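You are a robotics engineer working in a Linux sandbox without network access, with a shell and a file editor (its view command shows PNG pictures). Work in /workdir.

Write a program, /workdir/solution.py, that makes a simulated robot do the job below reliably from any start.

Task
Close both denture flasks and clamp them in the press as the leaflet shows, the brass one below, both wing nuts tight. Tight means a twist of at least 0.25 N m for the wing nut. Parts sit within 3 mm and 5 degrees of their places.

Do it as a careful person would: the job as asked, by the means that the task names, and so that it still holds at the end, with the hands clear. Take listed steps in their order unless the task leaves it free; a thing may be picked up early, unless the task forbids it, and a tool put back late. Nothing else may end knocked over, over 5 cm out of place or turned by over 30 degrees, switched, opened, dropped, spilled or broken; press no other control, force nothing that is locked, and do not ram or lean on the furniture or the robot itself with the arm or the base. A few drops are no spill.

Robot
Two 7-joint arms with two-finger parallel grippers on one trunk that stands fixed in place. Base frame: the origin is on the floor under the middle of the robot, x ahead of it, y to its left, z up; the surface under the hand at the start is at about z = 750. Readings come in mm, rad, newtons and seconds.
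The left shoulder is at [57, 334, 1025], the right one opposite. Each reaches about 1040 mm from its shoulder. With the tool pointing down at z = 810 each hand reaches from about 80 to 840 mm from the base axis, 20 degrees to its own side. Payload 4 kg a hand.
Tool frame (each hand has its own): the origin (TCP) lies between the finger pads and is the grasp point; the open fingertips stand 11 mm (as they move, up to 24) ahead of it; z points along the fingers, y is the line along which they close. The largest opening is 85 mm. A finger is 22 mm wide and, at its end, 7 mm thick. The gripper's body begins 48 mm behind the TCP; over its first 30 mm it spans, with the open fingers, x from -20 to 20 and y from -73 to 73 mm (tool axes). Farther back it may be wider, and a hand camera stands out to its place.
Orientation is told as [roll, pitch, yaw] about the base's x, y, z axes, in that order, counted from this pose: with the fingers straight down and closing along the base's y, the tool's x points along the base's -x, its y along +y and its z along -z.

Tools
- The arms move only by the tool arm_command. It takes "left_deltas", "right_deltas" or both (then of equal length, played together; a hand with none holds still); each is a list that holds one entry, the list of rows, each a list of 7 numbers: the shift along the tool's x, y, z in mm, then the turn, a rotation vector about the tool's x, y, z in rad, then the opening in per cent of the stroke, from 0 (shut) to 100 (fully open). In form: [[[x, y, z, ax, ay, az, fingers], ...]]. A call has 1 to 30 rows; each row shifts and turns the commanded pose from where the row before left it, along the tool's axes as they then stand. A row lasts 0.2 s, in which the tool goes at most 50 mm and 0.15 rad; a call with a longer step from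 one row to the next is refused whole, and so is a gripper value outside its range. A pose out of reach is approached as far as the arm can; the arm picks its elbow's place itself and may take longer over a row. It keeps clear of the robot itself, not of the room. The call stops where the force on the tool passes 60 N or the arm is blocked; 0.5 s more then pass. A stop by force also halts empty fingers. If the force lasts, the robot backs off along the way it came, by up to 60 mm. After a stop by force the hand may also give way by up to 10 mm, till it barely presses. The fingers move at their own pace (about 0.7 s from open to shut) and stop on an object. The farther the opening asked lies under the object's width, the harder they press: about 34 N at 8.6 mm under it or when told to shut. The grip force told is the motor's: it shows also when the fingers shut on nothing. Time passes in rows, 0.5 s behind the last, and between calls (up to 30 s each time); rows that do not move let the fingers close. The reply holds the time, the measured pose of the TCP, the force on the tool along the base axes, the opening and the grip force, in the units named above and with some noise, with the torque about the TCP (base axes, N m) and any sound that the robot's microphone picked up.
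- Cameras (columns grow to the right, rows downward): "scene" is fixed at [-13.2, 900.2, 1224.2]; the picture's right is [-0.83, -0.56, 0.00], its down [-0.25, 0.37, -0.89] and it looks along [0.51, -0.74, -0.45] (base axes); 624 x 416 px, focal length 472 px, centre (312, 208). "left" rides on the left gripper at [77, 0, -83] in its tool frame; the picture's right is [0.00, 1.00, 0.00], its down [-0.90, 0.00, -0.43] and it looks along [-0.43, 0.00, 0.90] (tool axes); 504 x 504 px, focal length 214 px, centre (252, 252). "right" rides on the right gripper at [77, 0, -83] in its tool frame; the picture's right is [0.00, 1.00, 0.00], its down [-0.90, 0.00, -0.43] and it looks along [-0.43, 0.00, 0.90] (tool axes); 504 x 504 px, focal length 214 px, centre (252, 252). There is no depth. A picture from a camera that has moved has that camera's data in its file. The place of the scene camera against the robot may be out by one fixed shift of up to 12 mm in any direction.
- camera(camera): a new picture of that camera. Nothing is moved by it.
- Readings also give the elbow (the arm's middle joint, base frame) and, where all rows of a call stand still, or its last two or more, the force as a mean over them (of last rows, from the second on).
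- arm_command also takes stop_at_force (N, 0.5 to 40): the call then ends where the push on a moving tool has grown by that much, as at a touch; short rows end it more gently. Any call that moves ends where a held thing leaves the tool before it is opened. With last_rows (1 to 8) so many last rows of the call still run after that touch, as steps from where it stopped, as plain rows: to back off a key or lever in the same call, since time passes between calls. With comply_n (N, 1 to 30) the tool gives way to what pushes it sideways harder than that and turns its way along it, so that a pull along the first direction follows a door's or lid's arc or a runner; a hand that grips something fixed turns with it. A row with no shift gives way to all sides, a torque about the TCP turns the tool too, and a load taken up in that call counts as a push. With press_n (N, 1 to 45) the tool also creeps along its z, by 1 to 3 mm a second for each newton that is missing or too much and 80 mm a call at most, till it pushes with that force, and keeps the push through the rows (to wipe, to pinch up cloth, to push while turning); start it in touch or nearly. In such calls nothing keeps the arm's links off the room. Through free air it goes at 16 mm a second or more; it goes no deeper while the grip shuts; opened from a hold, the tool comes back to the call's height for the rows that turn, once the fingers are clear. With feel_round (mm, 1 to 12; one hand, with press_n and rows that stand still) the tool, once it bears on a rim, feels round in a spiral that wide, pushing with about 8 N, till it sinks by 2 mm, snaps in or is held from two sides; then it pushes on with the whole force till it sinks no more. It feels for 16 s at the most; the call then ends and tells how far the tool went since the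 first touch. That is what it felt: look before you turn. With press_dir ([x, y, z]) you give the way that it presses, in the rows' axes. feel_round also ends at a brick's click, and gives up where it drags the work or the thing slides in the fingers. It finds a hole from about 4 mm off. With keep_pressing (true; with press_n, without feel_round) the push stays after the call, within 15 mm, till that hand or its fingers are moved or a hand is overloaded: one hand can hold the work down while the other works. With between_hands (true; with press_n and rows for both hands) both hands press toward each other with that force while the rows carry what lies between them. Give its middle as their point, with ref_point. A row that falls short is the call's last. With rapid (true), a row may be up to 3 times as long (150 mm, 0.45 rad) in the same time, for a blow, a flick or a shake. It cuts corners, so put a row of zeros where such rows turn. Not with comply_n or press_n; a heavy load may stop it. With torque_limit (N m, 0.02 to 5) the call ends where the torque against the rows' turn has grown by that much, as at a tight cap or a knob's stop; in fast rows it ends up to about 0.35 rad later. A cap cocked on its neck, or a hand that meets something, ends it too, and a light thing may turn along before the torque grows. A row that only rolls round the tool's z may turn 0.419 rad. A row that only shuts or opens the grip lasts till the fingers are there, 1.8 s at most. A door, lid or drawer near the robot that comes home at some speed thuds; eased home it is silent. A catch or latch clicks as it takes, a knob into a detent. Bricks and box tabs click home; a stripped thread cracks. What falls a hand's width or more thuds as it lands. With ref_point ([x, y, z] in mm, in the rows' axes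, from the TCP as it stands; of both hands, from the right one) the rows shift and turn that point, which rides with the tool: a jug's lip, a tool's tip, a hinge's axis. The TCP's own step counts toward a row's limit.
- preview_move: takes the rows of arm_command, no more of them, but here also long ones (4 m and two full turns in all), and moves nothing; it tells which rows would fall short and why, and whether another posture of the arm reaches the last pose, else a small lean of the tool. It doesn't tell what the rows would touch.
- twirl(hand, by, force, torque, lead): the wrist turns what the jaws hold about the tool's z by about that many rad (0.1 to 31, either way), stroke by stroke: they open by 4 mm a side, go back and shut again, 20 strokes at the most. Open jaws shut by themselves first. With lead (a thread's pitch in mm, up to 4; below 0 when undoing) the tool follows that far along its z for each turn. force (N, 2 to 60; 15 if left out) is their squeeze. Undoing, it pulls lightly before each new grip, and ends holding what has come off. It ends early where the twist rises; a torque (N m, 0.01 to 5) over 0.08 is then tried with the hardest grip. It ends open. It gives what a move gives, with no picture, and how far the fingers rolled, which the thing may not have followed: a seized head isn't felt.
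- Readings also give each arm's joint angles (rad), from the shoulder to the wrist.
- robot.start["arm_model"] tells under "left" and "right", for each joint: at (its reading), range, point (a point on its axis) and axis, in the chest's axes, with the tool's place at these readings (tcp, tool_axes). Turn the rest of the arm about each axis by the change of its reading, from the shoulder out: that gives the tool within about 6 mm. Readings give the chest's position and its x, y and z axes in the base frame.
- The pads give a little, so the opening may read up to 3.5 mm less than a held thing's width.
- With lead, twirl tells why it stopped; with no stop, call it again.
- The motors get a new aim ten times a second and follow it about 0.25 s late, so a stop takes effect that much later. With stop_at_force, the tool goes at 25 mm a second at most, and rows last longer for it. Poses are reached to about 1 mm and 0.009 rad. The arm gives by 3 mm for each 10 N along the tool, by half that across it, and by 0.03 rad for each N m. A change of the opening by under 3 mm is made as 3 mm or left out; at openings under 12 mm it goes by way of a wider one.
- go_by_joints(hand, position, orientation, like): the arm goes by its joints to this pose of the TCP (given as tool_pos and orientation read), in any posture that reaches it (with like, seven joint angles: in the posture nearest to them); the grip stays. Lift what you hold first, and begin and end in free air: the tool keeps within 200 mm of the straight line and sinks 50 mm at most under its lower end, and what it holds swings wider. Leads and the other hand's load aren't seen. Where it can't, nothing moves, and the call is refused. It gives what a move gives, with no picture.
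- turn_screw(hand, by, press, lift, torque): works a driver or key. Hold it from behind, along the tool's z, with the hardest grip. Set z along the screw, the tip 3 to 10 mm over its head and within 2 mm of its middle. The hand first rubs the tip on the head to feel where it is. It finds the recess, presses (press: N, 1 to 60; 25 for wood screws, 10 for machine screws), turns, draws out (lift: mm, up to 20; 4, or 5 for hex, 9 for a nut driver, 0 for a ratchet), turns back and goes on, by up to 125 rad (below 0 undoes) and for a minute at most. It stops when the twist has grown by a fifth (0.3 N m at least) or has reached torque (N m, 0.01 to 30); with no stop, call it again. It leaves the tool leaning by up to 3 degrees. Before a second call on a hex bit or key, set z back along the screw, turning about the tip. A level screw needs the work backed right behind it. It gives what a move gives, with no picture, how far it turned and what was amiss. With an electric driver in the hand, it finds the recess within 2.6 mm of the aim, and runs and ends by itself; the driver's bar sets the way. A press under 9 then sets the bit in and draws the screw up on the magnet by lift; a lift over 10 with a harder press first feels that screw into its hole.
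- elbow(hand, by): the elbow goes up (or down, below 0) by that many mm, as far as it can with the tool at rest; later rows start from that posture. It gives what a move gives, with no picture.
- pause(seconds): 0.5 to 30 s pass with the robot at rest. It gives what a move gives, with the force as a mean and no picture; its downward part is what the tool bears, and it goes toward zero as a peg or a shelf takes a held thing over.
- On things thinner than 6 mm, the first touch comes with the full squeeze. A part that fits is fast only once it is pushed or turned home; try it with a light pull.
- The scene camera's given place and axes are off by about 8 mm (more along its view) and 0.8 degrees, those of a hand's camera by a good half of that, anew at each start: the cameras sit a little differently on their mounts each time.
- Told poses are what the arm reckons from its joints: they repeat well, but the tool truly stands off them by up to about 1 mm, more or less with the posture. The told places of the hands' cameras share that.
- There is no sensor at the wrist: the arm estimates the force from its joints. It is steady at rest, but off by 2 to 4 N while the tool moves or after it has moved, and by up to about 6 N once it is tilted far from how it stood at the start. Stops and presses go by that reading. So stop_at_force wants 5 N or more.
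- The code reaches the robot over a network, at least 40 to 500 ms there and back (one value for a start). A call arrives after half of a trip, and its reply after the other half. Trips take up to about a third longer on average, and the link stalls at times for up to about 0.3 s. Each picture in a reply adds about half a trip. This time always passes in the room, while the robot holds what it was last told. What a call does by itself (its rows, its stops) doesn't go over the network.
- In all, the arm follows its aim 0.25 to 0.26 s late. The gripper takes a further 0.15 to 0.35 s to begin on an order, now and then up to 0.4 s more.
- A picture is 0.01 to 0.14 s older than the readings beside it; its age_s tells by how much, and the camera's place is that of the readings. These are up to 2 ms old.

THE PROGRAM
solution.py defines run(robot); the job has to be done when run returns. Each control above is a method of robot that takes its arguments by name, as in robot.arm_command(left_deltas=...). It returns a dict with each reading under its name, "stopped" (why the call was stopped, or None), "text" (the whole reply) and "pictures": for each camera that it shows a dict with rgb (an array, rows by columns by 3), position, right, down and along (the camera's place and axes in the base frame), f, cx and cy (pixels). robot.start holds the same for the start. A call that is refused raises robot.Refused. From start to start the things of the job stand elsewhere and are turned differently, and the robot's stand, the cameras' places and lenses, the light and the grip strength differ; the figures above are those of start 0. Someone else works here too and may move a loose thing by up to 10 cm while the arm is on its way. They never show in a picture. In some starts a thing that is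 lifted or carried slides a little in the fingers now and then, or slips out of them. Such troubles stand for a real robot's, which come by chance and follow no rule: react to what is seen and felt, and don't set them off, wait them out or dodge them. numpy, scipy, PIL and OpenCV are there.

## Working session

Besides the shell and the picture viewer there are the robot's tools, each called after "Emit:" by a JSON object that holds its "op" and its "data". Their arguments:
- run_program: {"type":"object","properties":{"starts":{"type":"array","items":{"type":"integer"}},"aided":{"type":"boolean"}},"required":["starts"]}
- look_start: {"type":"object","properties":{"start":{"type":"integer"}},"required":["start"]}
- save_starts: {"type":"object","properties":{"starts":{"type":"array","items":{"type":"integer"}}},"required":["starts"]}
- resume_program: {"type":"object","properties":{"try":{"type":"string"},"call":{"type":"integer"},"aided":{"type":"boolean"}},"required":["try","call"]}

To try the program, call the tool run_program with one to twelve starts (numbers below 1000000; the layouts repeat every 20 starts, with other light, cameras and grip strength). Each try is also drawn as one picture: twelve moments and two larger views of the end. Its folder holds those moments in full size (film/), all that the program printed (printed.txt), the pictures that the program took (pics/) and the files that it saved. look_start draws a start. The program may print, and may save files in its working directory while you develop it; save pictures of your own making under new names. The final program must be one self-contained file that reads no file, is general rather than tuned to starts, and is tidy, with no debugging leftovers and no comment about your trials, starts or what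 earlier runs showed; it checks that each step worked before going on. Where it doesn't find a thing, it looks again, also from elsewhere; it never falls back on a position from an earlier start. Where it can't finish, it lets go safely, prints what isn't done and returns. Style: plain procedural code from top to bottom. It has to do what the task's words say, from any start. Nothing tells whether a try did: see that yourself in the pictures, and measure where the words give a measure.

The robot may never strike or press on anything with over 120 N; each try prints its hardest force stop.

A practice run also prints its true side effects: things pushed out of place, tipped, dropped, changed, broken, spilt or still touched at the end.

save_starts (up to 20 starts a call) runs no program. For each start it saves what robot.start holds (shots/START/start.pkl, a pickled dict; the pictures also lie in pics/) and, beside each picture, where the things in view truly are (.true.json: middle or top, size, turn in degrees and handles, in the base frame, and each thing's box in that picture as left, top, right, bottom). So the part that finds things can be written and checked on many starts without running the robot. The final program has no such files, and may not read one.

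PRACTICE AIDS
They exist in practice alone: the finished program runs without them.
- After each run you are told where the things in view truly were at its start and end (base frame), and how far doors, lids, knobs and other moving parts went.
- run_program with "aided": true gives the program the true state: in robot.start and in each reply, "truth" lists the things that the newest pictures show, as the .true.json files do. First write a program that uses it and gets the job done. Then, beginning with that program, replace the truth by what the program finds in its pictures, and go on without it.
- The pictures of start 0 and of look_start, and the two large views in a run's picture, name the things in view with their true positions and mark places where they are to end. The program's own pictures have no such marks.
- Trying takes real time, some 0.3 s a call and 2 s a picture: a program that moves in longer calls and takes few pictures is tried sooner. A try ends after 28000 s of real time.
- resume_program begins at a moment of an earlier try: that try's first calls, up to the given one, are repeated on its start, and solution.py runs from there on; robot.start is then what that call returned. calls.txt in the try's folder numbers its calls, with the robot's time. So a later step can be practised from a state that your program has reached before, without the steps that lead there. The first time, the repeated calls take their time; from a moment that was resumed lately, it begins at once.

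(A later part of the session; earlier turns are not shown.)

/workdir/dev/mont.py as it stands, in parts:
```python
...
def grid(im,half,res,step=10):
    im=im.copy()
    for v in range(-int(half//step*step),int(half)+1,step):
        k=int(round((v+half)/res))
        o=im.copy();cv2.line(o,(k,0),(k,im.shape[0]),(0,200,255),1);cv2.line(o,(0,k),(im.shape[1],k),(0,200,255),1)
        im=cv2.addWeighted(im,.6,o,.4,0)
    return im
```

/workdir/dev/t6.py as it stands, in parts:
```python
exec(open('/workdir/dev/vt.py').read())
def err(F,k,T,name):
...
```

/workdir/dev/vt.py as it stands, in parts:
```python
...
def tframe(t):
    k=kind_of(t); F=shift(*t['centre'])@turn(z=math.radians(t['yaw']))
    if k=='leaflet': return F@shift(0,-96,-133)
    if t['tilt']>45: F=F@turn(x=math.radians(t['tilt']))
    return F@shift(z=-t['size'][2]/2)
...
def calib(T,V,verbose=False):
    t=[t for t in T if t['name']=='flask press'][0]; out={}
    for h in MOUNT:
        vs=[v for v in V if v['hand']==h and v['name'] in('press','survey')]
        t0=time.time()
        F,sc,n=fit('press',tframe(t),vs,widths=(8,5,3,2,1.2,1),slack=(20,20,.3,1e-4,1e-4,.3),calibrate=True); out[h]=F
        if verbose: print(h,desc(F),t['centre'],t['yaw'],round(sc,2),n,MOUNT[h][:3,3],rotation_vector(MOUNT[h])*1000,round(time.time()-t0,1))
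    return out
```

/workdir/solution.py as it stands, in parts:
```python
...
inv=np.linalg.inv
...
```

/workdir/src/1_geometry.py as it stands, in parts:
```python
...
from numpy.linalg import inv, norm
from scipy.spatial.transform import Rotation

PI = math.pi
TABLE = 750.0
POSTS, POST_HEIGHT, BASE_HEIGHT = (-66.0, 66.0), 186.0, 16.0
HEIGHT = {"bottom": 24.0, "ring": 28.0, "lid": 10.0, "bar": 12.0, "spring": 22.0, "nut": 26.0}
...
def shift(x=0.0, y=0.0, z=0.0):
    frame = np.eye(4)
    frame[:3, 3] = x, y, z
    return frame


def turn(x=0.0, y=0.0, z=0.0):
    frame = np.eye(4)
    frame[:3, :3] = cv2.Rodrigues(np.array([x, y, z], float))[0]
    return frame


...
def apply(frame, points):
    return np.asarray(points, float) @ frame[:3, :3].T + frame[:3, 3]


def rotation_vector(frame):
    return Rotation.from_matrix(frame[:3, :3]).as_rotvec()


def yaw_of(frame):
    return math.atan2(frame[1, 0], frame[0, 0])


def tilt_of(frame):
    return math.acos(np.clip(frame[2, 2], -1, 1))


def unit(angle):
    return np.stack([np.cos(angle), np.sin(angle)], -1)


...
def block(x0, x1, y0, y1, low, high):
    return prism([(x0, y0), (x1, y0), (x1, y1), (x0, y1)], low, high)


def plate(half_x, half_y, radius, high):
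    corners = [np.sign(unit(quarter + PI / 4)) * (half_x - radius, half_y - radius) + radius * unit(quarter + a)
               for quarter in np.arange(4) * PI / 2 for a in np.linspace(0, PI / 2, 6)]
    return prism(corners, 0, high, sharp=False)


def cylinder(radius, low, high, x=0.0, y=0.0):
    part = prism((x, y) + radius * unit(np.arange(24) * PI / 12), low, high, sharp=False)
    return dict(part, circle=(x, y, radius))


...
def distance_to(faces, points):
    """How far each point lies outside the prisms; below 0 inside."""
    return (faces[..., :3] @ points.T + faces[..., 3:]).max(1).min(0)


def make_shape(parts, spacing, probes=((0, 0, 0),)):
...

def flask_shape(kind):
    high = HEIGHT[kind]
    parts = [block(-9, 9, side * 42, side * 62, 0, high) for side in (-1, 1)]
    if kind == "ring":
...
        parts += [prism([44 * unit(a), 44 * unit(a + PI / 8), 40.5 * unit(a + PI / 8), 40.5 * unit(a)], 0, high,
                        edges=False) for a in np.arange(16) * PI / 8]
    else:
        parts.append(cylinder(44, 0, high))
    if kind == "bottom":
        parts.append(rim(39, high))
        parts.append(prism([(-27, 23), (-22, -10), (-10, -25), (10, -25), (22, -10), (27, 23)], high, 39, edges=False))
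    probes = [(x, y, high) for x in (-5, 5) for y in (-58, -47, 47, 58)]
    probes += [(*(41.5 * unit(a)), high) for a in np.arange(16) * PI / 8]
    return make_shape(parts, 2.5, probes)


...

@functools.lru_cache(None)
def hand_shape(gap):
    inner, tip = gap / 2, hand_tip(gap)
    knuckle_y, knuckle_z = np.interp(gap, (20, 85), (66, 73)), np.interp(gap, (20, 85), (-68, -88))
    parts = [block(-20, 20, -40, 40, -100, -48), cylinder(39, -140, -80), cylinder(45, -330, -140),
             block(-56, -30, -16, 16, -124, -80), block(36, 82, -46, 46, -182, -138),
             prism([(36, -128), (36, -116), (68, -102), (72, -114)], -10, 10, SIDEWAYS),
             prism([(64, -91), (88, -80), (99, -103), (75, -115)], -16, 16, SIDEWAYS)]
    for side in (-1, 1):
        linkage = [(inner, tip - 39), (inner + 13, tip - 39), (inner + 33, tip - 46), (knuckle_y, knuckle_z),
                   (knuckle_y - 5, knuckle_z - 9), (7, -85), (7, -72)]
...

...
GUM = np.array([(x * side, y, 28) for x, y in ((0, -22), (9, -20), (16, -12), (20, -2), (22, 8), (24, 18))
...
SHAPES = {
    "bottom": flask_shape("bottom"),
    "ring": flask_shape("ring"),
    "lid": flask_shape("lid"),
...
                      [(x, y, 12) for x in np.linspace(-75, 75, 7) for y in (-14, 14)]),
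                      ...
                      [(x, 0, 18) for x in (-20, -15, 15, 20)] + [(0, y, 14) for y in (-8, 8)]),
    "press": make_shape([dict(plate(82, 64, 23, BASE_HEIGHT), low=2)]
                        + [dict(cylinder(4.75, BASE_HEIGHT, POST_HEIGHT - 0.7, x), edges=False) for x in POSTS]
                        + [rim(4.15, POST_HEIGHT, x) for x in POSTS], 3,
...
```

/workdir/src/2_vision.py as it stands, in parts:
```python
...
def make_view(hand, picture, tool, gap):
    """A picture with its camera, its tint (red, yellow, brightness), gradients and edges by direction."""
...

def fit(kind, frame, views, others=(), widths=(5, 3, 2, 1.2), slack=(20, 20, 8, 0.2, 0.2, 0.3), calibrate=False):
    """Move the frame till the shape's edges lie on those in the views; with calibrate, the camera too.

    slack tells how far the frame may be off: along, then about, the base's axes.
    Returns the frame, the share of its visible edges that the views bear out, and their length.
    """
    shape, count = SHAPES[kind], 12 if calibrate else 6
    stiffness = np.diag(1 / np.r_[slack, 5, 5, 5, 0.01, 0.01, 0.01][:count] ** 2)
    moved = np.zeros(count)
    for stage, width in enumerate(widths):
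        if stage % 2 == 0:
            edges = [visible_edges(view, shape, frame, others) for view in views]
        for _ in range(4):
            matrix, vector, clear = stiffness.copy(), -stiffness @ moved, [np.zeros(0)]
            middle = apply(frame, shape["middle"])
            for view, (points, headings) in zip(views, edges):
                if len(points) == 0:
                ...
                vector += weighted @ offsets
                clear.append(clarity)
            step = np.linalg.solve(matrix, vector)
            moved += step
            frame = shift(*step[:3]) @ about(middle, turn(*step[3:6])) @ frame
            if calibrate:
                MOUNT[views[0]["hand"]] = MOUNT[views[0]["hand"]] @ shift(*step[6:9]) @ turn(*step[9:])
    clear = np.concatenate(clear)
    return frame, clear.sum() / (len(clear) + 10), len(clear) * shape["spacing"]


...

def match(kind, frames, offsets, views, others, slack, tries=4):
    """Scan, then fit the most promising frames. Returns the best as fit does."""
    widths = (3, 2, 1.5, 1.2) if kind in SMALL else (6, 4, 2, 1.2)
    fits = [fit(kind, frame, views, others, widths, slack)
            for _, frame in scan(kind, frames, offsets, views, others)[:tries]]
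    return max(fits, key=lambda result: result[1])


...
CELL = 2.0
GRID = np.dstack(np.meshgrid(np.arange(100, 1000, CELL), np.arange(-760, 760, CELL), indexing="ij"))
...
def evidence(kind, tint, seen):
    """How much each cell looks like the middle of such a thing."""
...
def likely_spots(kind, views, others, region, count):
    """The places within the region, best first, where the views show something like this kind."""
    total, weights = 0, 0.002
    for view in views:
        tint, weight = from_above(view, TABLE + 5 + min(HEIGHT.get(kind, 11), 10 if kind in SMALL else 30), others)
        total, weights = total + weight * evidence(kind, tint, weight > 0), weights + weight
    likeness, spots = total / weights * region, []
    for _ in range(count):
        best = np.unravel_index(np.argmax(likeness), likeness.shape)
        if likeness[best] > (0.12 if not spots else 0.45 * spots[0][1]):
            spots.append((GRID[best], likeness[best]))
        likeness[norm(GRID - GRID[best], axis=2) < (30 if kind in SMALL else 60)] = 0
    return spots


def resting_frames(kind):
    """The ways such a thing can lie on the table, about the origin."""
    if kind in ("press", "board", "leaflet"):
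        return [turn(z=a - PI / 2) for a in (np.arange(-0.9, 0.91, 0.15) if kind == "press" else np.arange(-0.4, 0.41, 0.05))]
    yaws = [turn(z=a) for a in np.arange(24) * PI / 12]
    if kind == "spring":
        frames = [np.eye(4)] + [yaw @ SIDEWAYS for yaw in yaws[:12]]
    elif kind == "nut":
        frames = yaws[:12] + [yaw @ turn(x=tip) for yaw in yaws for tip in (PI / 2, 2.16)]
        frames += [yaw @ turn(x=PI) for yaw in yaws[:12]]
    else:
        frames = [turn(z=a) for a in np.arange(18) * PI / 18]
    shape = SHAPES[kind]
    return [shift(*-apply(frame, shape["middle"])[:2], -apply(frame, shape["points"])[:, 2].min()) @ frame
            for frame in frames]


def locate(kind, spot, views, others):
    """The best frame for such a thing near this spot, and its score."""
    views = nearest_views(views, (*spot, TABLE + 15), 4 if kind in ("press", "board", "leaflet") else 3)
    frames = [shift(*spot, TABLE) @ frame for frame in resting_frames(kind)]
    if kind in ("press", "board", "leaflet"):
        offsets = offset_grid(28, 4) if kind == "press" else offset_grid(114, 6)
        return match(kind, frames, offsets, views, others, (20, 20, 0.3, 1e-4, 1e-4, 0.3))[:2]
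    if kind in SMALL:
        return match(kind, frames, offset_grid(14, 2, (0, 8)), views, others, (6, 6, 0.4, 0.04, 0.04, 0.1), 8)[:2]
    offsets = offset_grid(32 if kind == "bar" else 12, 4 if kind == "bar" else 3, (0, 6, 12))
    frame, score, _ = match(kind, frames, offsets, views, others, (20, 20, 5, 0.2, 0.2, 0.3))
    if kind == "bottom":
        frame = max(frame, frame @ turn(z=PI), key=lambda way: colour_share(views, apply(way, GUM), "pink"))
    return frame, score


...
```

```bash
cd /workdir
python3 - <<'E'
s=open('src/1_geometry.py').read()
s=s.replace('''def flask_shape(kind):
    high = HEIGHT[kind]
    parts = [block(-9, 9, side * 42, side * 62, 0, high) for side in (-1, 1)]
''','''def pins(foot):
    return [dict(cylinder(2.5, foot, foot + 6, 0, y), edges=False) for y in (-53, 53)]


def flask_shape(kind):
    high = HEIGHT[kind]
    parts = [block(-9, 9, side * 42, side * 62, 0, high) for side in (-1, 1)] + pins(high)
''')
s=s.replace('''make_shape([dict(plate(82, 64, 23, BASE_HEIGHT), low=2)]
''','''make_shape([dict(plate(82, 64, 23, BASE_HEIGHT), low=2)] + pins(BASE_HEIGHT)
''')
s=s.replace('''WING = np.array''','''@functools.lru_cache(None)
def hand_cloud(gap):
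    """Points all over the hand's surface."""
    shape = hand_shape(gap)
    across = np.mgrid[-60:101:6, -78:79:6].reshape(2, -1).T
    layers = [np.c_[across, np.full(len(across), z)] for z in np.arange(-330, 25, 6.0)]
    return np.concatenate([shape["points"]] + [layer[abs(distance_to(shape["faces"], layer) + 3) < 3] for layer in layers])


WING = np.array''')
open('src/1_geometry.py','w').write(s)

s=open('src/2_vision.py').read()
s=s.replace('''        frames += [yaw @ turn(x=PI) for yaw in yaws[:12]]
''','')
s=s.replace('''def fit(kind, frame, views, others=(), widths=(5, 3, 2, 1.2), slack=(20, 20, 8, 0.2, 0.2, 0.3), calibrate=False):''','''def freedom(*spreads, axes=np.eye(4)):
    """How far a fit may move a frame, along and then about these axes, as a stiffness."""
    rotation = np.kron(np.eye(2), axes[:3, :3])
    return rotation @ np.diag(1 / np.square(spreads)) @ rotation.T


LOOSE, LEVEL = freedom(20, 20, 5, 0.2, 0.2, 0.3), freedom(20, 20, 0.02, 1e-4, 1e-4, 0.3)


def fit(kind, frame, views, others, prior, widths=(6, 4, 2, 1.2), calibrate=False):''')
s=s.replace('''    slack tells how far the frame may be off: along, then about, the base's axes.
''','')
s=s.replace('''    stiffness = np.diag(1 / np.r_[slack, 5, 5, 5, 0.01, 0.01, 0.01][:count] ** 2)
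''','''    stiffness = block_diag(prior, freedom(5, 5, 5, 0.01, 0.01, 0.01))[:count, :count]
''')
s=s.replace("def match(kind, frames, offsets, views, others, slack, tries=4):","def match(kind, frames, offsets, views, others, prior, tries=4):")
s=s.replace("fit(kind, frame, views, others, widths, slack)","fit(kind, frame, views, others, prior, widths)")
s=s.replace("others, (20, 20, 0.3, 1e-4, 1e-4, 0.3))[:2]","others, LEVEL)")
s=s.replace("others, (6, 6, 0.4, 0.04, 0.04, 0.1), 8)[:2]","others, freedom(6, 6, 0.1, 0.1, 0.1, 0.2), 8)")
s=s.replace("frame, score, _ = match(kind, frames, offsets, views, others, (20, 20, 5, 0.2, 0.2, 0.3))","frame, score = match(kind, frames, offsets, views, others, LOOSE)")
s=s.replace('''    Returns the frame, the share of its visible edges that the views bear out, and their length.''','''    Returns the frame and a score: the share of its visible edges that the views bear out.''')
s=s.replace("    return frame, clear.sum() / (len(clear) + 10), len(clear) * shape[\"spacing\"]","    return frame, clear.sum() / (len(clear) + 10)")
s=s.replace("evidence(kind, tint, weight > 0), ","evidence(kind, tint, (weight > 0) & region), ")
open('src/2_vision.py','w').write(s)
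s=open('src/1_geometry.py').read()
s=s.replace("from scipy.spatial","from scipy.linalg import block_diag\nfrom scipy.spatial")
open('src/1_geometry.py','w').write(s)
s=open('dev/vt.py').read()
s=s.replace("F,sc,n=fit('press',tframe(t),vs,widths=(8,5,3,2,1.2,1),slack=(20,20,.3,1e-4,1e-4,.3),calibrate=True)","n=0; F,sc=fit('press',tframe(t),vs,(),LEVEL,widths=(8,5,3,2,1.2,1),calibrate=True)")
open('dev/vt.py','w').write(s)
E
cat > src/3_motion.py <<'E'


# ---------------------------------------------------------------- moving
# A pose is x, y, z, the tool's yaw (which counts whole turns, as the wrist does) and its lean about x and y.

class Trouble(Exception):
    """A step did not go as planned."""


DOWN = np.diag([-1.0, 1.0, -1.0, 1.0])
SHOULDER = {"left": np.array([58.0, 334.0, 1025.0]), "right": np.array([58.0, -334.0, 1025.0])}
MIDDLE_YAW = {"left": 2.7, "right": -3.55}
REST = {"left": np.array([450, 350, 1030, 2.7, 0, 0.0]), "right": np.array([450, -280, 1030, -3.4, 0, 0.0])}
REST_JOINTS = {"left": [-0.89, 0.49, -1.26, 1.64, 0.47, 1.37, 0], "right": [0.97, 0.5, 1.2, 1.6, -0.45, 1.37, 0]}
WRIST = (0, 0, -309.5)
SHORTEST, LONGEST = 258, 726    # from the shoulder to the wrist
OPEN = 85

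STATE = {}      # the robot, its last reply, the table's extent and what a hand holds
AIM = {}        # each hand's commanded pose
OPENING = {}    # each hand's commanded opening
THINGS = []     # everything on the table whose place is known


def frame_of(pose):
    return shift(*pose[:3]) @ turn(*pose[4:]) @ turn(z=pose[3]) @ DOWN


def middle_yaw(hand, frame):
    """The yaw at which the wrist's last joint stands near the middle of its range."""
    x, y, _ = apply(frame, WRIST) - SHOULDER[hand]
    return MIDDLE_YAW[hand] + math.atan2(y, x)


def pose_of(hand, frame, near=None):
    near = middle_yaw(hand, frame) if near is None else near
    upright = frame @ DOWN
    lean = tilt_of(upright) * unit(math.atan2(upright[1, 2], upright[0, 2]) + PI / 2)
    yaw = yaw_of(turn(*-lean) @ upright)
    return np.array([*frame[:3, 3], near + wrap(yaw - near), *lean])


def raised(pose, height):
    return pose + (0, 0, height, 0, 0, 0)


def strain(hand, pose):
    """How awkward this pose is for the arm: 0 if easy, infinite if out of its reach."""
    frame = frame_of(pose)
    length, twist = norm(apply(frame, WRIST) - SHOULDER[hand]), abs(pose[3] - middle_yaw(hand, frame))
    if not SHORTEST < length < LONGEST or twist > 2.7:
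        return math.inf
    return max(0, length - 680, 310 - length) / 25 + max(0, twist - 1.8) * 1.5


def tool(hand):
    frame = shift(*STATE["reply"][hand + "_tool_pos"])
    frame[:3, :3] = Rotation.from_euler("xyz", STATE["reply"][hand + "_orientation"]).as_matrix()
    return frame @ DOWN


def finger_gap(hand):
    return STATE["reply"][hand + "_finger_gap"]


def call(control, **arguments):
    robot = STATE["robot"]
    try:
        reply = getattr(robot, control)(**arguments)
    except robot.Refused as refusal:
        raise Trouble(f"{control} was refused: {refusal}")
    if "left_tool_pos" in reply:
        STATE["reply"] = reply
    return reply


def look(hand):
    picture = call("camera", camera=hand)["pictures"][hand]
    return make_view(hand, picture, tool(hand), min(round(finger_gap(hand)), OPEN))


def rows_to(hand, poses):
    frames = [frame_of(pose) for pose in [AIM[hand], *poses]]
    steps = [inv(before) @ after for before, after in zip(frames, frames[1:])]
    return {hand + "_deltas": [[[*step[:3, 3].tolist(), *rotation_vector(step).tolist(), 100 * OPENING[hand] / OPEN]
                                for step in steps]]}


def command(hand, poses, **options):
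    """One call, a row to each pose. Tells whether it ended at the touch or twist that the options ask for."""
    reply = call("arm_command", **rows_to(hand, poses), **options)
    stop = reply["stopped"] or next((key for key in reply if "out of reach" in key), None)
    line = np.concatenate([np.linspace(a, b, 20) for a, b in zip([AIM[hand], *poses], poses)])
    errors = line - pose_of(hand, tool(hand), line[:, 3].mean())
    errors[:, 3] = wrap(errors[:, 3])
    nearest = np.argmin(norm(errors * (1, 1, 1, 100, 100, 100), axis=1))
    measured = line[nearest] - errors[nearest]
    AIM[hand] = np.array(poses[-1]) if not stop else line[nearest] if "row's line" in stop else measured
    if "press_n" in options:
        AIM[hand] = np.r_[measured[:3], AIM[hand][3:]]
    if stop and ("left the tool" in stop or "out of reach" in stop or not options):
        raise Trouble(stop.split(";")[0])
    return bool(stop)


def move(hand, *poses, speed=45, turning=0.14, **options):
    """Go along the lines through these poses, easing in and out. Speeds are for a row."""
    corners = np.array([AIM[hand], *poses])
    change = np.diff(corners, axis=0)
    rows = np.maximum(norm(change[:, :3], axis=1) / speed, (abs(change[:, 3]) + norm(change[:, 4:], axis=1)) / turning)
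    along = np.r_[0, np.cumsum(rows + 1e-6)]
    stretches = np.linspace(0, along[-1], math.ceil(along[-1] / 26) + 1)
    for begin, end in zip(stretches, stretches[1:]):
        count = math.ceil(end - begin) + (3 if end - begin > 1 else 0)
        pace = np.minimum(np.minimum(np.arange(count), np.arange(count)[::-1]) + 1, 4)
        marks = begin + (end - begin) * np.cumsum(pace) / pace.sum()
        if command(hand, list(np.array([np.interp(marks, along, column) for column in corners.T]).T), **options):
            return True
    return False


def touch(hand, *poses, force=8):
    """Move slowly, and tell whether something stopped the hand on the way."""
    return move(hand, *poses, speed=4.5, stop_at_force=force)


def set_fingers(hand, opening):
    if OPENING[hand] != opening:
        OPENING[hand] = opening
        command(hand, [AIM[hand]])


def go_to_rest_by_joints(hand):
    pose = REST[hand]
    reply = call("go_by_joints", hand=hand, position=pose[:3].tolist(), orientation=[0, 0, float(pose[3])],
                 like=REST_JOINTS[hand])
    AIM[hand] = pose_of(hand, tool(hand)) if reply["stopped"] else pose.copy()
    return not reply["stopped"]


def arm_can_follow(hand, poses):
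    keys = [poses[index] for index in np.linspace(0, len(poses) - 1, min(len(poses), 28)).round().astype(int)]
    try:
        return "fall short" not in call("preview_move", **rows_to(hand, keys))["text"]
    except Trouble:
        return False


# ---------------------------------------------------------------- keeping clear

def others_than(thing):
    return [other for other in THINGS if other is not thing and other["frame"] is not None]


def height_map(things):
    """The top of these things over each cell of the grid. A wall stands at the table's right edge."""
    heights = np.where(GRID[..., 1] < STATE["table"][0, 1], 2000, TABLE).astype(np.float32)
    for thing in things:
        shape = SHAPES[thing["kind"]]
        near = norm(GRID - apply(thing["frame"], shape["middle"])[:2], axis=2) < shape["radius"] + 4
        faces = shape["faces"] @ inv(thing["frame"])
        upward = np.where(abs(faces[..., 2:3]) < 1e-6, 1e-6, faces[..., 2:3])
        level = -(faces[..., :2] @ GRID[near].T + faces[..., 3:]) / upward
        top, bottom = np.where(upward > 0, level, np.inf).min(1), np.where(upward < 0, level, -np.inf).max(1)
        heights[near] = np.maximum(heights[near], np.where(top >= bottom, top, 0).max(0))
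    return heights


def widened(heights, margin):
    size = 2 * round(margin / CELL) + 1
    return cv2.dilate(heights, cv2.getStructuringElement(cv2.MORPH_ELLIPSE, (size, size)))


def headroom(heights, frame, cloud):
    """How far the cloud, set at this frame, could sink before it touches."""
    points = apply(frame, cloud)
    cells = np.round((points[:, :2] - GRID[0, 0]) / CELL).astype(int).clip(0, np.array(heights.shape) - 1)
    return (points[:, 2] - heights[cells[:, 0], cells[:, 1]]).min()


def sweep(hand, start, goal):
    """Poses from start to goal, swung round the shoulder so that the arm neither folds nor stretches more."""
    ends = np.array([start, goal])
    x, y = (ends[:, :2] - SHOULDER[hand][:2]).T
    count = 2 + int(max(norm(goal[:2] - start[:2]) / 14, norm(goal[3:] - start[3:]) / 0.1))
    poses = np.linspace(start, goal, count)
    radius, bearing = np.linspace(*np.hypot(x, y), count), np.linspace(*np.arctan2(y, x), count)
    poses[:, :2] = SHOULDER[hand][:2] + radius[:, None] * unit(bearing)
    return poses


def route(hand, corners, heights, cloud, room):
    """Poses that take the cloud through the corners, as low as leaves this room; None if out of reach."""
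    poses = np.concatenate([sweep(hand, a, b) for a, b in zip(corners, corners[1:])])
    lowest = []
    for pose in poses:
        frame = frame_of(pose)
        x, y, z = apply(frame, WRIST) - SHOULDER[hand]
        unfolded = math.sqrt(max((SHORTEST + 4) ** 2 - x ** 2 - y ** 2, 0)) - z if math.hypot(x, y) < SHORTEST + 4 else -999
        lowest.append(pose[2] + max(room - headroom(heights, frame, cloud), unfolded))
    lowest = np.array([max(lowest[max(index - 1, 0):index + 2]) for index in range(len(poses))])
    lowest[[0, -1]] = np.maximum(lowest[[0, -1]], poses[[0, -1], 2])
    lowest = np.minimum(np.maximum.accumulate(lowest), np.maximum.accumulate(lowest[::-1])[::-1])
    index = np.arange(len(poses))
    poses[:, 2] = (lowest - 16 * abs(index[:, None] - index)).max(1)
    if any(strain(hand, pose) == math.inf for pose in poses[1:]):
        return None
    return [*poses, corners[-1]]


def best_route(hand, start, goal, heights, cloud, room):
    """The lower of the ways to the goal: direct, or by the front of the press."""
    ways = [[start, goal]]
    for press in (thing for thing in THINGS if thing["kind"] == "press"):
        for end in (start, goal):
            if norm(end[:2] - press["frame"][:2, 3]) < 130:
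                ways += [[start, end - np.r_[ahead * press["frame"][:3, 1], 0, 0, 0], goal] for ahead in (140, 190)]
    routes = [poses for poses in (route(hand, way, heights, cloud, room) for way in ways) if poses]
    return min(routes, key=lambda poses: np.mean(poses, 0)[2] + np.max(poses, 0)[2] + len(poses), default=None)


def travel(hand, goal, load=None):
    """Go to the goal clear of all known things. A load is the held thing's cloud in the tool's frame."""
    cloud = hand_cloud(min(round(finger_gap(hand)), OPEN))
    cloud = cloud if load is None else np.r_[cloud, load]
    heights = height_map(others_than(STATE["held"]))
    for margin, room in ((20, 25), (12, 10), (6, 5))[0 if load is None else 1:]:
        poses = best_route(hand, AIM[hand], goal, widened(heights, margin), cloud, room)
        if poses:
            move(hand, *poses, speed=45 if load is None else 28, turning=0.14 if load is None else 0.11)
            AIM[hand] += 0.35 * (pose_of(hand, tool(hand), goal[3]) - AIM[hand])
            return
    raise Trouble("there is no clear way")


def rest(hand):
    if norm(AIM[hand][:3] - REST[hand][:3]) > 20:
        travel(hand, REST[hand])


def make_room_for(hand):
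    rest("left" if hand == "right" else "right")
E
python3 - <<'E'
s=open('/workdir/src/1_geometry.py').read()
s=s.replace('''def unit(angle):''','''def wrap(angle, period=2 * PI):
    return (angle + period / 2) % period - period / 2


def unit(angle):''')
open('/workdir/src/1_geometry.py','w').write(s)
E
grep -h -o "stopped in row[^\[]*" runs/*/printed.txt | sed 's/row [0-9]*/row N/' | sort | uniq -c | sort -rn | cut -c1-260 | head; grep -h "fall short" runs/011_start7/printed.txt | cut -c1-400; head -5 runs/020_start6/printed.txt | cut -c1-330;  sed -n '/^def run/,$p' runs/020_start6/solution.py; tail -5 runs/020_start6/printed.txt | cut -c1-300
```

```text
      9 stopped in row N (left hand): the held thing left the tool; the commanded pose is now the measured one
      7 stopped in row N (left hand): the force on the tool changed by as much as was asked; the commanded pose now lies on the row's line, as far along as the tool got
      4 stopped in row N (right hand): the force on the tool changed by as much as was asked; the commanded pose now lies on the row's line, as far along as the tool got
      2 stopped in row N (right hand): the arm was blocked (upper arm on something outside); the commanded pose is now the measured one
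      2 stopped in row N (left hand): the force on the tool changed by as much 
      1 stopped in row N (right hand): the force on the tool passed its limit  
      1 stopped in row N (right hand): the force on the tool changed by as mu 
      1 stopped in row N (left hand): the torque grew by the amount asked; the 
      1 stopped in row N (left hand): the held thing left the tool; the commanded pose is now the measured one 
      1 stopped in row N (left hand): it sank and bears again, or is held from two sides; the commanded pose is now the measured one
{'stopped': None, 'text': 'left hand would fall short: row 1 (row 1: joint 4 at its end (1 is at the shoulder); short by 201.0 mm and 0.0 rad; no clear posture reaches the last pose from here)', 'left hand would fall short': 'row 1 (row 1: joint 4 at its end (1 is at the shoulder); short by 201.0 mm and 0.0 rad; no clear posture reaches the last pose from here)', 'pictures': {}}
down 307.0 [573.3, 39.5, 964.1] -2.356 [-0.3, 0.8, 5.8] 0.25 20.8  []
('wing nut', [573.0, 40.0, 946.0], -136.0, 'tilt', 0, [933.0, 959.0])
first 312.4 [574.2, 40.2, 963.3] 0.789 [0.8, 1.2, 4.4] 0.3 20.8  []
(0, 0.15, 20.8) 321.2 [573.9, 40.2, 961.0] 0.787 [-0.2, -0.3, -1.6] 0.14 20.8  []
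('wing nut', [573.0, 40.0, 944.0], -136.0, 'tilt', 0, [931.0, 957.0])
def run(robot):
    init(robot); h='left'; S.grip[h]=0
    c=(574,39,950); n='wing nut'
    def show(s): print(s,S.r['time_s'],S.r[h+'_tool_pos'],S.r[h+'_orientation'][2],S.r[h+'_wrist_force'],S.r[h+'_moment'][2],S.r[h+'_finger_gap'],(S.r['stopped'] or '')[:70],[(k,v) for k,v in S.r.items() if not k.startswith(('left','right_','chest','text','time','pict','truth','stop','hardest'))])
    def rolls(a,g):
        m=math.ceil(abs(a)/.4); return [[0,0,0,0,0,a/m,g]]*m
    q=np.array([573.7,39.3,975,math.pi*1.25,0,0]); go(h,over(S.aim[h],975),q)
    go(h,over(q,961),step=3,stop_at_force=7); show('down'); print(short(near(n,c)))
    S.r=robot.arm_command(left_deltas=[rolls(math.pi,0)],press_n=5,torque_limit=.3); show('first')
    for i in range(18):
        S.r=robot.arm_command(left_deltas=[[[0,0,0,0,0,0,72]]+rolls(-math.pi,72)+[[0,0,.75 if i else -.7,0,0,0,72],[0,0,0,0,0,0,0]]])
        m0=S.r[h+'_moment'][2]; g=S.r[h+'_finger_gap']
        S.r=robot.arm_command(left_deltas=[rolls(math.pi,0)],torque_limit=.3); show((i,m0,g))
        if i%3==0 or S.r['stopped']: print(short(near(n,c)))
        if S.r['stopped']: break
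    for i in range(8):
        S.r=robot.arm_command(left_deltas=[rolls(.15,0)],torque_limit=.5); show('more'); print(near(n,c)['yaw'])
        if abs(S.r[h+'_moment'][2])>.8: break
-63.0
more 432.8 [573.7, 39.4, 951.3] 1.302 [-0.4, -0.2, 0.0] 0.45 20.8  []
-71.0
more 433.7 [573.7, 39.5, 951.2] 1.15 [-0.4, -0.1, 0.0] 0.54 20.8  []
-80.0
```

```bash
cd /workdir; ls; ls src dev runs | head -100
```

```text
data
dev
pics
runs
shots
solution.py
src
start0
tru.py
view
dev:
base0.py
base1.py
collect.py
kin.py
mont.py
t1.py
t2.py
t3.py
t4.py
t5.py
t6.py
t7.py
vt.py

runs:
002_start1
003_start0
004_start0
005_start0
006_start0
007_start0
008_start1
008_start2
008_start3
008_start4
008_start5
008_start6
008_start7
008_start8
009_start7
010_start7
011_start7
012_start7
013_start6
014_start6
015_start6
016_start6
017_start6
018_start6
019_start6
020_start6
021_start0
021_start1
021_start14
021_start18
022_start0
023_start2
023_start4
023_start7

src:
1_geometry.py
2_vision.py
3_motion.py
```

```bash
cd /workdir; cat src/1_geometry.py
```

```text
"""Close both denture flasks and clamp them in the press.

The leaflet's order: brass bottom, ring and lid, alloy bottom, ring and lid, the bar, two springs,
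two wing nuts. Things are found by fitting their outlines to the hand cameras' pictures.
Lengths are in mm, angles in rad. A frame is a 4 x 4 matrix in the base frame.
"""
import functools
import math

import cv2
import numpy as np
from numpy.linalg import inv, norm
from scipy.linalg import block_diag
from scipy.spatial.transform import Rotation

PI = math.pi
TABLE = 750.0
POSTS, POST_HEIGHT, BASE_HEIGHT = (-66.0, 66.0), 186.0, 16.0
HEIGHT = {"bottom": 24.0, "ring": 28.0, "lid": 10.0, "bar": 12.0, "spring": 22.0, "nut": 26.0}
FLASK, SMALL = ("bottom", "ring", "lid"), ("spring", "nut")


# ---------------------------------------------------------------- frames

def shift(x=0.0, y=0.0, z=0.0):
    frame = np.eye(4)
    frame[:3, 3] = x, y, z
    return frame


def turn(x=0.0, y=0.0, z=0.0):
    frame = np.eye(4)
    frame[:3, :3] = cv2.Rodrigues(np.array([x, y, z], float))[0]
    return frame


def about(point, motion):
    """The motion, made about this point instead of the origin."""
    return shift(*point) @ motion @ shift(*-np.asarray(point, float))


def apply(frame, points):
    return np.asarray(points, float) @ frame[:3, :3].T + frame[:3, 3]


def rotation_vector(frame):
    return Rotation.from_matrix(frame[:3, :3]).as_rotvec()


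def yaw_of(frame):
    return math.atan2(frame[1, 0], frame[0, 0])


def tilt_of(frame):
    return math.acos(np.clip(frame[2, 2], -1, 1))


def wrap(angle, period=2 * PI):
    return (angle + period / 2) % period - period / 2


def unit(angle):
    return np.stack([np.cos(angle), np.sin(angle)], -1)


# ---------------------------------------------------------------- shapes
# A shape is a set of convex prisms. It has their faces (to tell what is hidden or would be
# touched), points along their edges (to match with pictures) and its upright cylinders.

FACES = 26
SIDEWAYS = turn(x=PI / 2)
EDGEWAYS = SIDEWAYS @ turn(y=PI / 2)


def prism(corners, low, high, frame=np.eye(4), sharp=True, edges=True):
    return dict(corners=np.array(corners, float), low=low, high=high, frame=frame,
                sharp=sharp, edges=edges, solid=True)


def block(x0, x1, y0, y1, low, high):
    return prism([(x0, y0), (x1, y0), (x1, y1), (x0, y1)], low, high)


def plate(half_x, half_y, radius, high):
    corners = [np.sign(unit(quarter + PI / 4)) * (half_x - radius, half_y - radius) + radius * unit(quarter + a)
               for quarter in np.arange(4) * PI / 2 for a in np.linspace(0, PI / 2, 6)]
    return prism(corners, 0, high, sharp=False)


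def cylinder(radius, low, high, x=0.0, y=0.0):
    part = prism((x, y) + radius * unit(np.arange(24) * PI / 12), low, high, sharp=False)
    return dict(part, circle=(x, y, radius))


def rim(radius, z, x=0.0, y=0.0):
    """A circle that shows as an edge but bounds no prism: the mouth of a bore."""
    return dict(cylinder(radius, z, z, x, y), solid=False)


def along_line(start, end, spacing):
    count = max(1, round(norm(end - start) / spacing))
    points = start + np.outer((np.arange(count) + 0.5) / count, end - start)
    return points, np.tile((end - start) / norm(end - start), (count, 1))


def prism_faces(part):
    corners = part["corners"]
    sides = np.roll(corners, -1, 0) - corners
    out = np.c_[sides[:, 1], -sides[:, 0]] / norm(sides, axis=1)[:, None]
    out *= np.sign(((corners - corners.mean(0)) * out).sum(1))[:, None]
    faces = np.r_[np.c_[out, np.zeros(len(out)), -(out * corners).sum(1)],
                  [[0, 0, -1, part["low"]], [0, 0, 1, -part["high"]]]]
    return (faces @ inv(part["frame"]))[np.arange(FACES) % len(faces)]


def prism_edges(part, spacing):
    """Points on the prism's edges, the edges' directions, and points just outside its sides."""
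    if "circle" in part:
        x, y, radius = part["circle"]
        angles = np.linspace(0, 2 * PI, max(12, round(2 * PI * radius / spacing)), endpoint=False)
        flat, heading = (x, y) + radius * unit(angles), unit(angles + PI / 2)
    else:
        lines = [along_line(a, b, spacing) for a, b in zip(part["corners"], np.roll(part["corners"], -1, 0))]
        flat, heading = (np.concatenate(column) for column in zip(*lines))
    levels = sorted({part["low"], part["high"]})
    points = [np.c_[flat, np.full(len(flat), z)] for z in levels]
    headings = [np.c_[heading, np.zeros(len(flat))] for _ in levels]
    for corner in part["corners"] if part["sharp"] else []:
        point, direction = along_line(np.r_[corner, part["low"]], np.r_[corner, part["high"]], spacing)
        points.append(point)
        headings.append(direction)
    points, headings = np.concatenate(points), np.concatenate(headings)
    away = points - np.r_[part["corners"].mean(0), 0]
    away[:, 2] = 0
    away -= headings * (away * headings).sum(1)[:, None]
    outside = points + 0.8 * away / norm(away, axis=1)[:, None]
    outside[:, 2] = np.clip(outside[:, 2], part["low"] + 0.3, part["high"] - 0.3)
    return apply(part["frame"], points), headings @ part["frame"][:3, :3].T, apply(part["frame"], outside)


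def distance_to(faces, points):
    """How far each point lies outside the prisms; below 0 inside."""
    return (faces[..., :3] @ points.T + faces[..., 3:]).max(1).min(0)


def make_shape(parts, spacing, probes=((0, 0, 0),)):
    faces = np.array([prism_faces(part) for part in parts if part["solid"]])
    points, headings = [], []
    for part in parts:
        if part["edges"]:
            point, heading, outside = prism_edges(part, spacing)
            free = (distance_to(faces, outside) > 0) | (part["low"] == part["high"])
            points.append(point[free])
            headings.append(heading[free])
    points = np.concatenate(points)
    middle = (points.min(0) + points.max(0)) / 2
    rounds = [(*part["circle"], part["low"], part["high"])
              for part in parts if "circle" in part and part["high"] - part["low"] > 12]
    return dict(faces=faces, points=points, headings=np.concatenate(headings), rounds=rounds, spacing=spacing,
                middle=middle, radius=norm(points - middle, axis=1).max(), probes=np.array(probes, float))


def pins(foot):
    return [dict(cylinder(2.5, foot, foot + 6, 0, y), edges=False) for y in (-53, 53)]


def flask_shape(kind):
    high = HEIGHT[kind]
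    parts = [block(-9, 9, side * 42, side * 62, 0, high) for side in (-1, 1)] + pins(high)
    if kind == "ring":
        parts += [dict(cylinder(44, 0, high), solid=False), rim(40, high), rim(40, 0)]
        parts += [prism([44 * unit(a), 44 * unit(a + PI / 8), 40.5 * unit(a + PI / 8), 40.5 * unit(a)], 0, high,
                        edges=False) for a in np.arange(16) * PI / 8]
    else:
        parts.append(cylinder(44, 0, high))
    if kind == "bottom":
        parts.append(rim(39, high))
        parts.append(prism([(-27, 23), (-22, -10), (-10, -25), (10, -25), (22, -10), (27, 23)], high, 39, edges=False))
    probes = [(x, y, high) for x in (-5, 5) for y in (-58, -47, 47, 58)]
    probes += [(*(41.5 * unit(a)), high) for a in np.arange(16) * PI / 8]
    return make_shape(parts, 2.5, probes)


def hand_tip(gap):
    """How far the fingertips stand ahead of the TCP at this opening."""
    return math.sqrt(57.15 ** 2 - (gap / 2 - 5.7) ** 2) - 32.73


@functools.lru_cache(None)
def hand_shape(gap):
    inner, tip = gap / 2, hand_tip(gap)
    knuckle_y, knuckle_z = np.interp(gap, (20, 85), (66, 73)), np.interp(gap, (20, 85), (-68, -88))
    parts = [block(-20, 20, -40, 40, -100, -48), cylinder(39, -140, -80), cylinder(45, -330, -140),
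             block(-56, -30, -16, 16, -124, -80), block(36, 82, -46, 46, -182, -138),
             prism([(36, -128), (36, -116), (68, -102), (72, -114)], -10, 10, SIDEWAYS),
             prism([(64, -91), (88, -80), (99, -103), (75, -115)], -16, 16, SIDEWAYS)]
    for side in (-1, 1):
        linkage = [(inner, tip - 39), (inner + 13, tip - 39), (inner + 33, tip - 46), (knuckle_y, knuckle_z),
                   (knuckle_y - 5, knuckle_z - 9), (7, -85), (7, -72)]
        parts += [block(-11, 11, side * inner, side * (inner + 7), tip - 38, tip),
                  block(-8, 8, side * inner, side * (inner + 13), tip - 44, tip - 6),
                  prism(np.array(linkage) * (side, 1), -19, 19, EDGEWAYS)]
    return make_shape(parts, 5)


@functools.lru_cache(None)
def hand_cloud(gap):
    """Points all over the hand's surface."""
    shape = hand_shape(gap)
    across = np.mgrid[-60:101:6, -78:79:6].reshape(2, -1).T
    layers = [np.c_[across, np.full(len(across), z)] for z in np.arange(-330, 25, 6.0)]
    return np.concatenate([shape["points"]] + [layer[abs(distance_to(shape["faces"], layer) + 3) < 3] for layer in layers])


WING = np.array([(8, 3), (10.5, 3.3), (23.5, 10.5), (24.2, 22), (22, 25), (16, 25.4), (8, 14.5)])
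GUM = np.array([(x * side, y, 28) for x, y in ((0, -22), (9, -20), (16, -12), (20, -2), (22, 8), (24, 18))
                for side in (-1, 1)])
PAGE = shift(y=3, z=4) @ turn(x=1.11)
SHAPES = {
    "bottom": flask_shape("bottom"),
    "ring": flask_shape("ring"),
    "lid": flask_shape("lid"),
    "bar": make_shape([block(-80, 80, -20, 20, 0, 12)] + [rim(6.2, 12, x) for x in POSTS], 2.5,
                      [(x, y, 12) for x in np.linspace(-75, 75, 7) for y in (-14, 14)]),
    "spring": make_shape([cylinder(10.2, 0, 22), rim(5.8, 22), rim(5.8, 0)] + [rim(10.2, z) for z in (7, 15)], 1.5,
                         [(*(7 * unit(a)), z) for a in np.arange(4) * PI / 2 for z in (6, 16)]),
    "nut": make_shape([cylinder(10.5, 0, 14), rim(5, 14), rim(5, 0)]
                      + [prism(WING * (side, 1), -2.5, 2.5, SIDEWAYS, sharp=False) for side in (-1, 1)], 1.5,
                      [(x, 0, 18) for x in (-20, -15, 15, 20)] + [(0, y, 14) for y in (-8, 8)]),
    "press": make_shape([dict(plate(82, 64, 23, BASE_HEIGHT), low=2)] + pins(BASE_HEIGHT)
                        + [dict(cylinder(4.75, BASE_HEIGHT, POST_HEIGHT - 0.7, x), edges=False) for x in POSTS]
                        + [rim(4.15, POST_HEIGHT, x) for x in POSTS], 3,
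                        [(x, y, BASE_HEIGHT) for x in (-72, -55, 55, 72) for y in (-50, -25, 25, 50)]),
    "board": make_shape([plate(140, 160, 14, 8)], 8),
    "peg": make_shape([cylinder(4.5, 8, 20)], 3),
    "ridge": make_shape([block(-25, 25, -4, 4, 8, 16)], 3),
    "leaflet": make_shape([prism([(-210, 0), (210, 0), (210, 292), (-210, 292)], -1, 0, PAGE, sharp=False)], 8),
}
```

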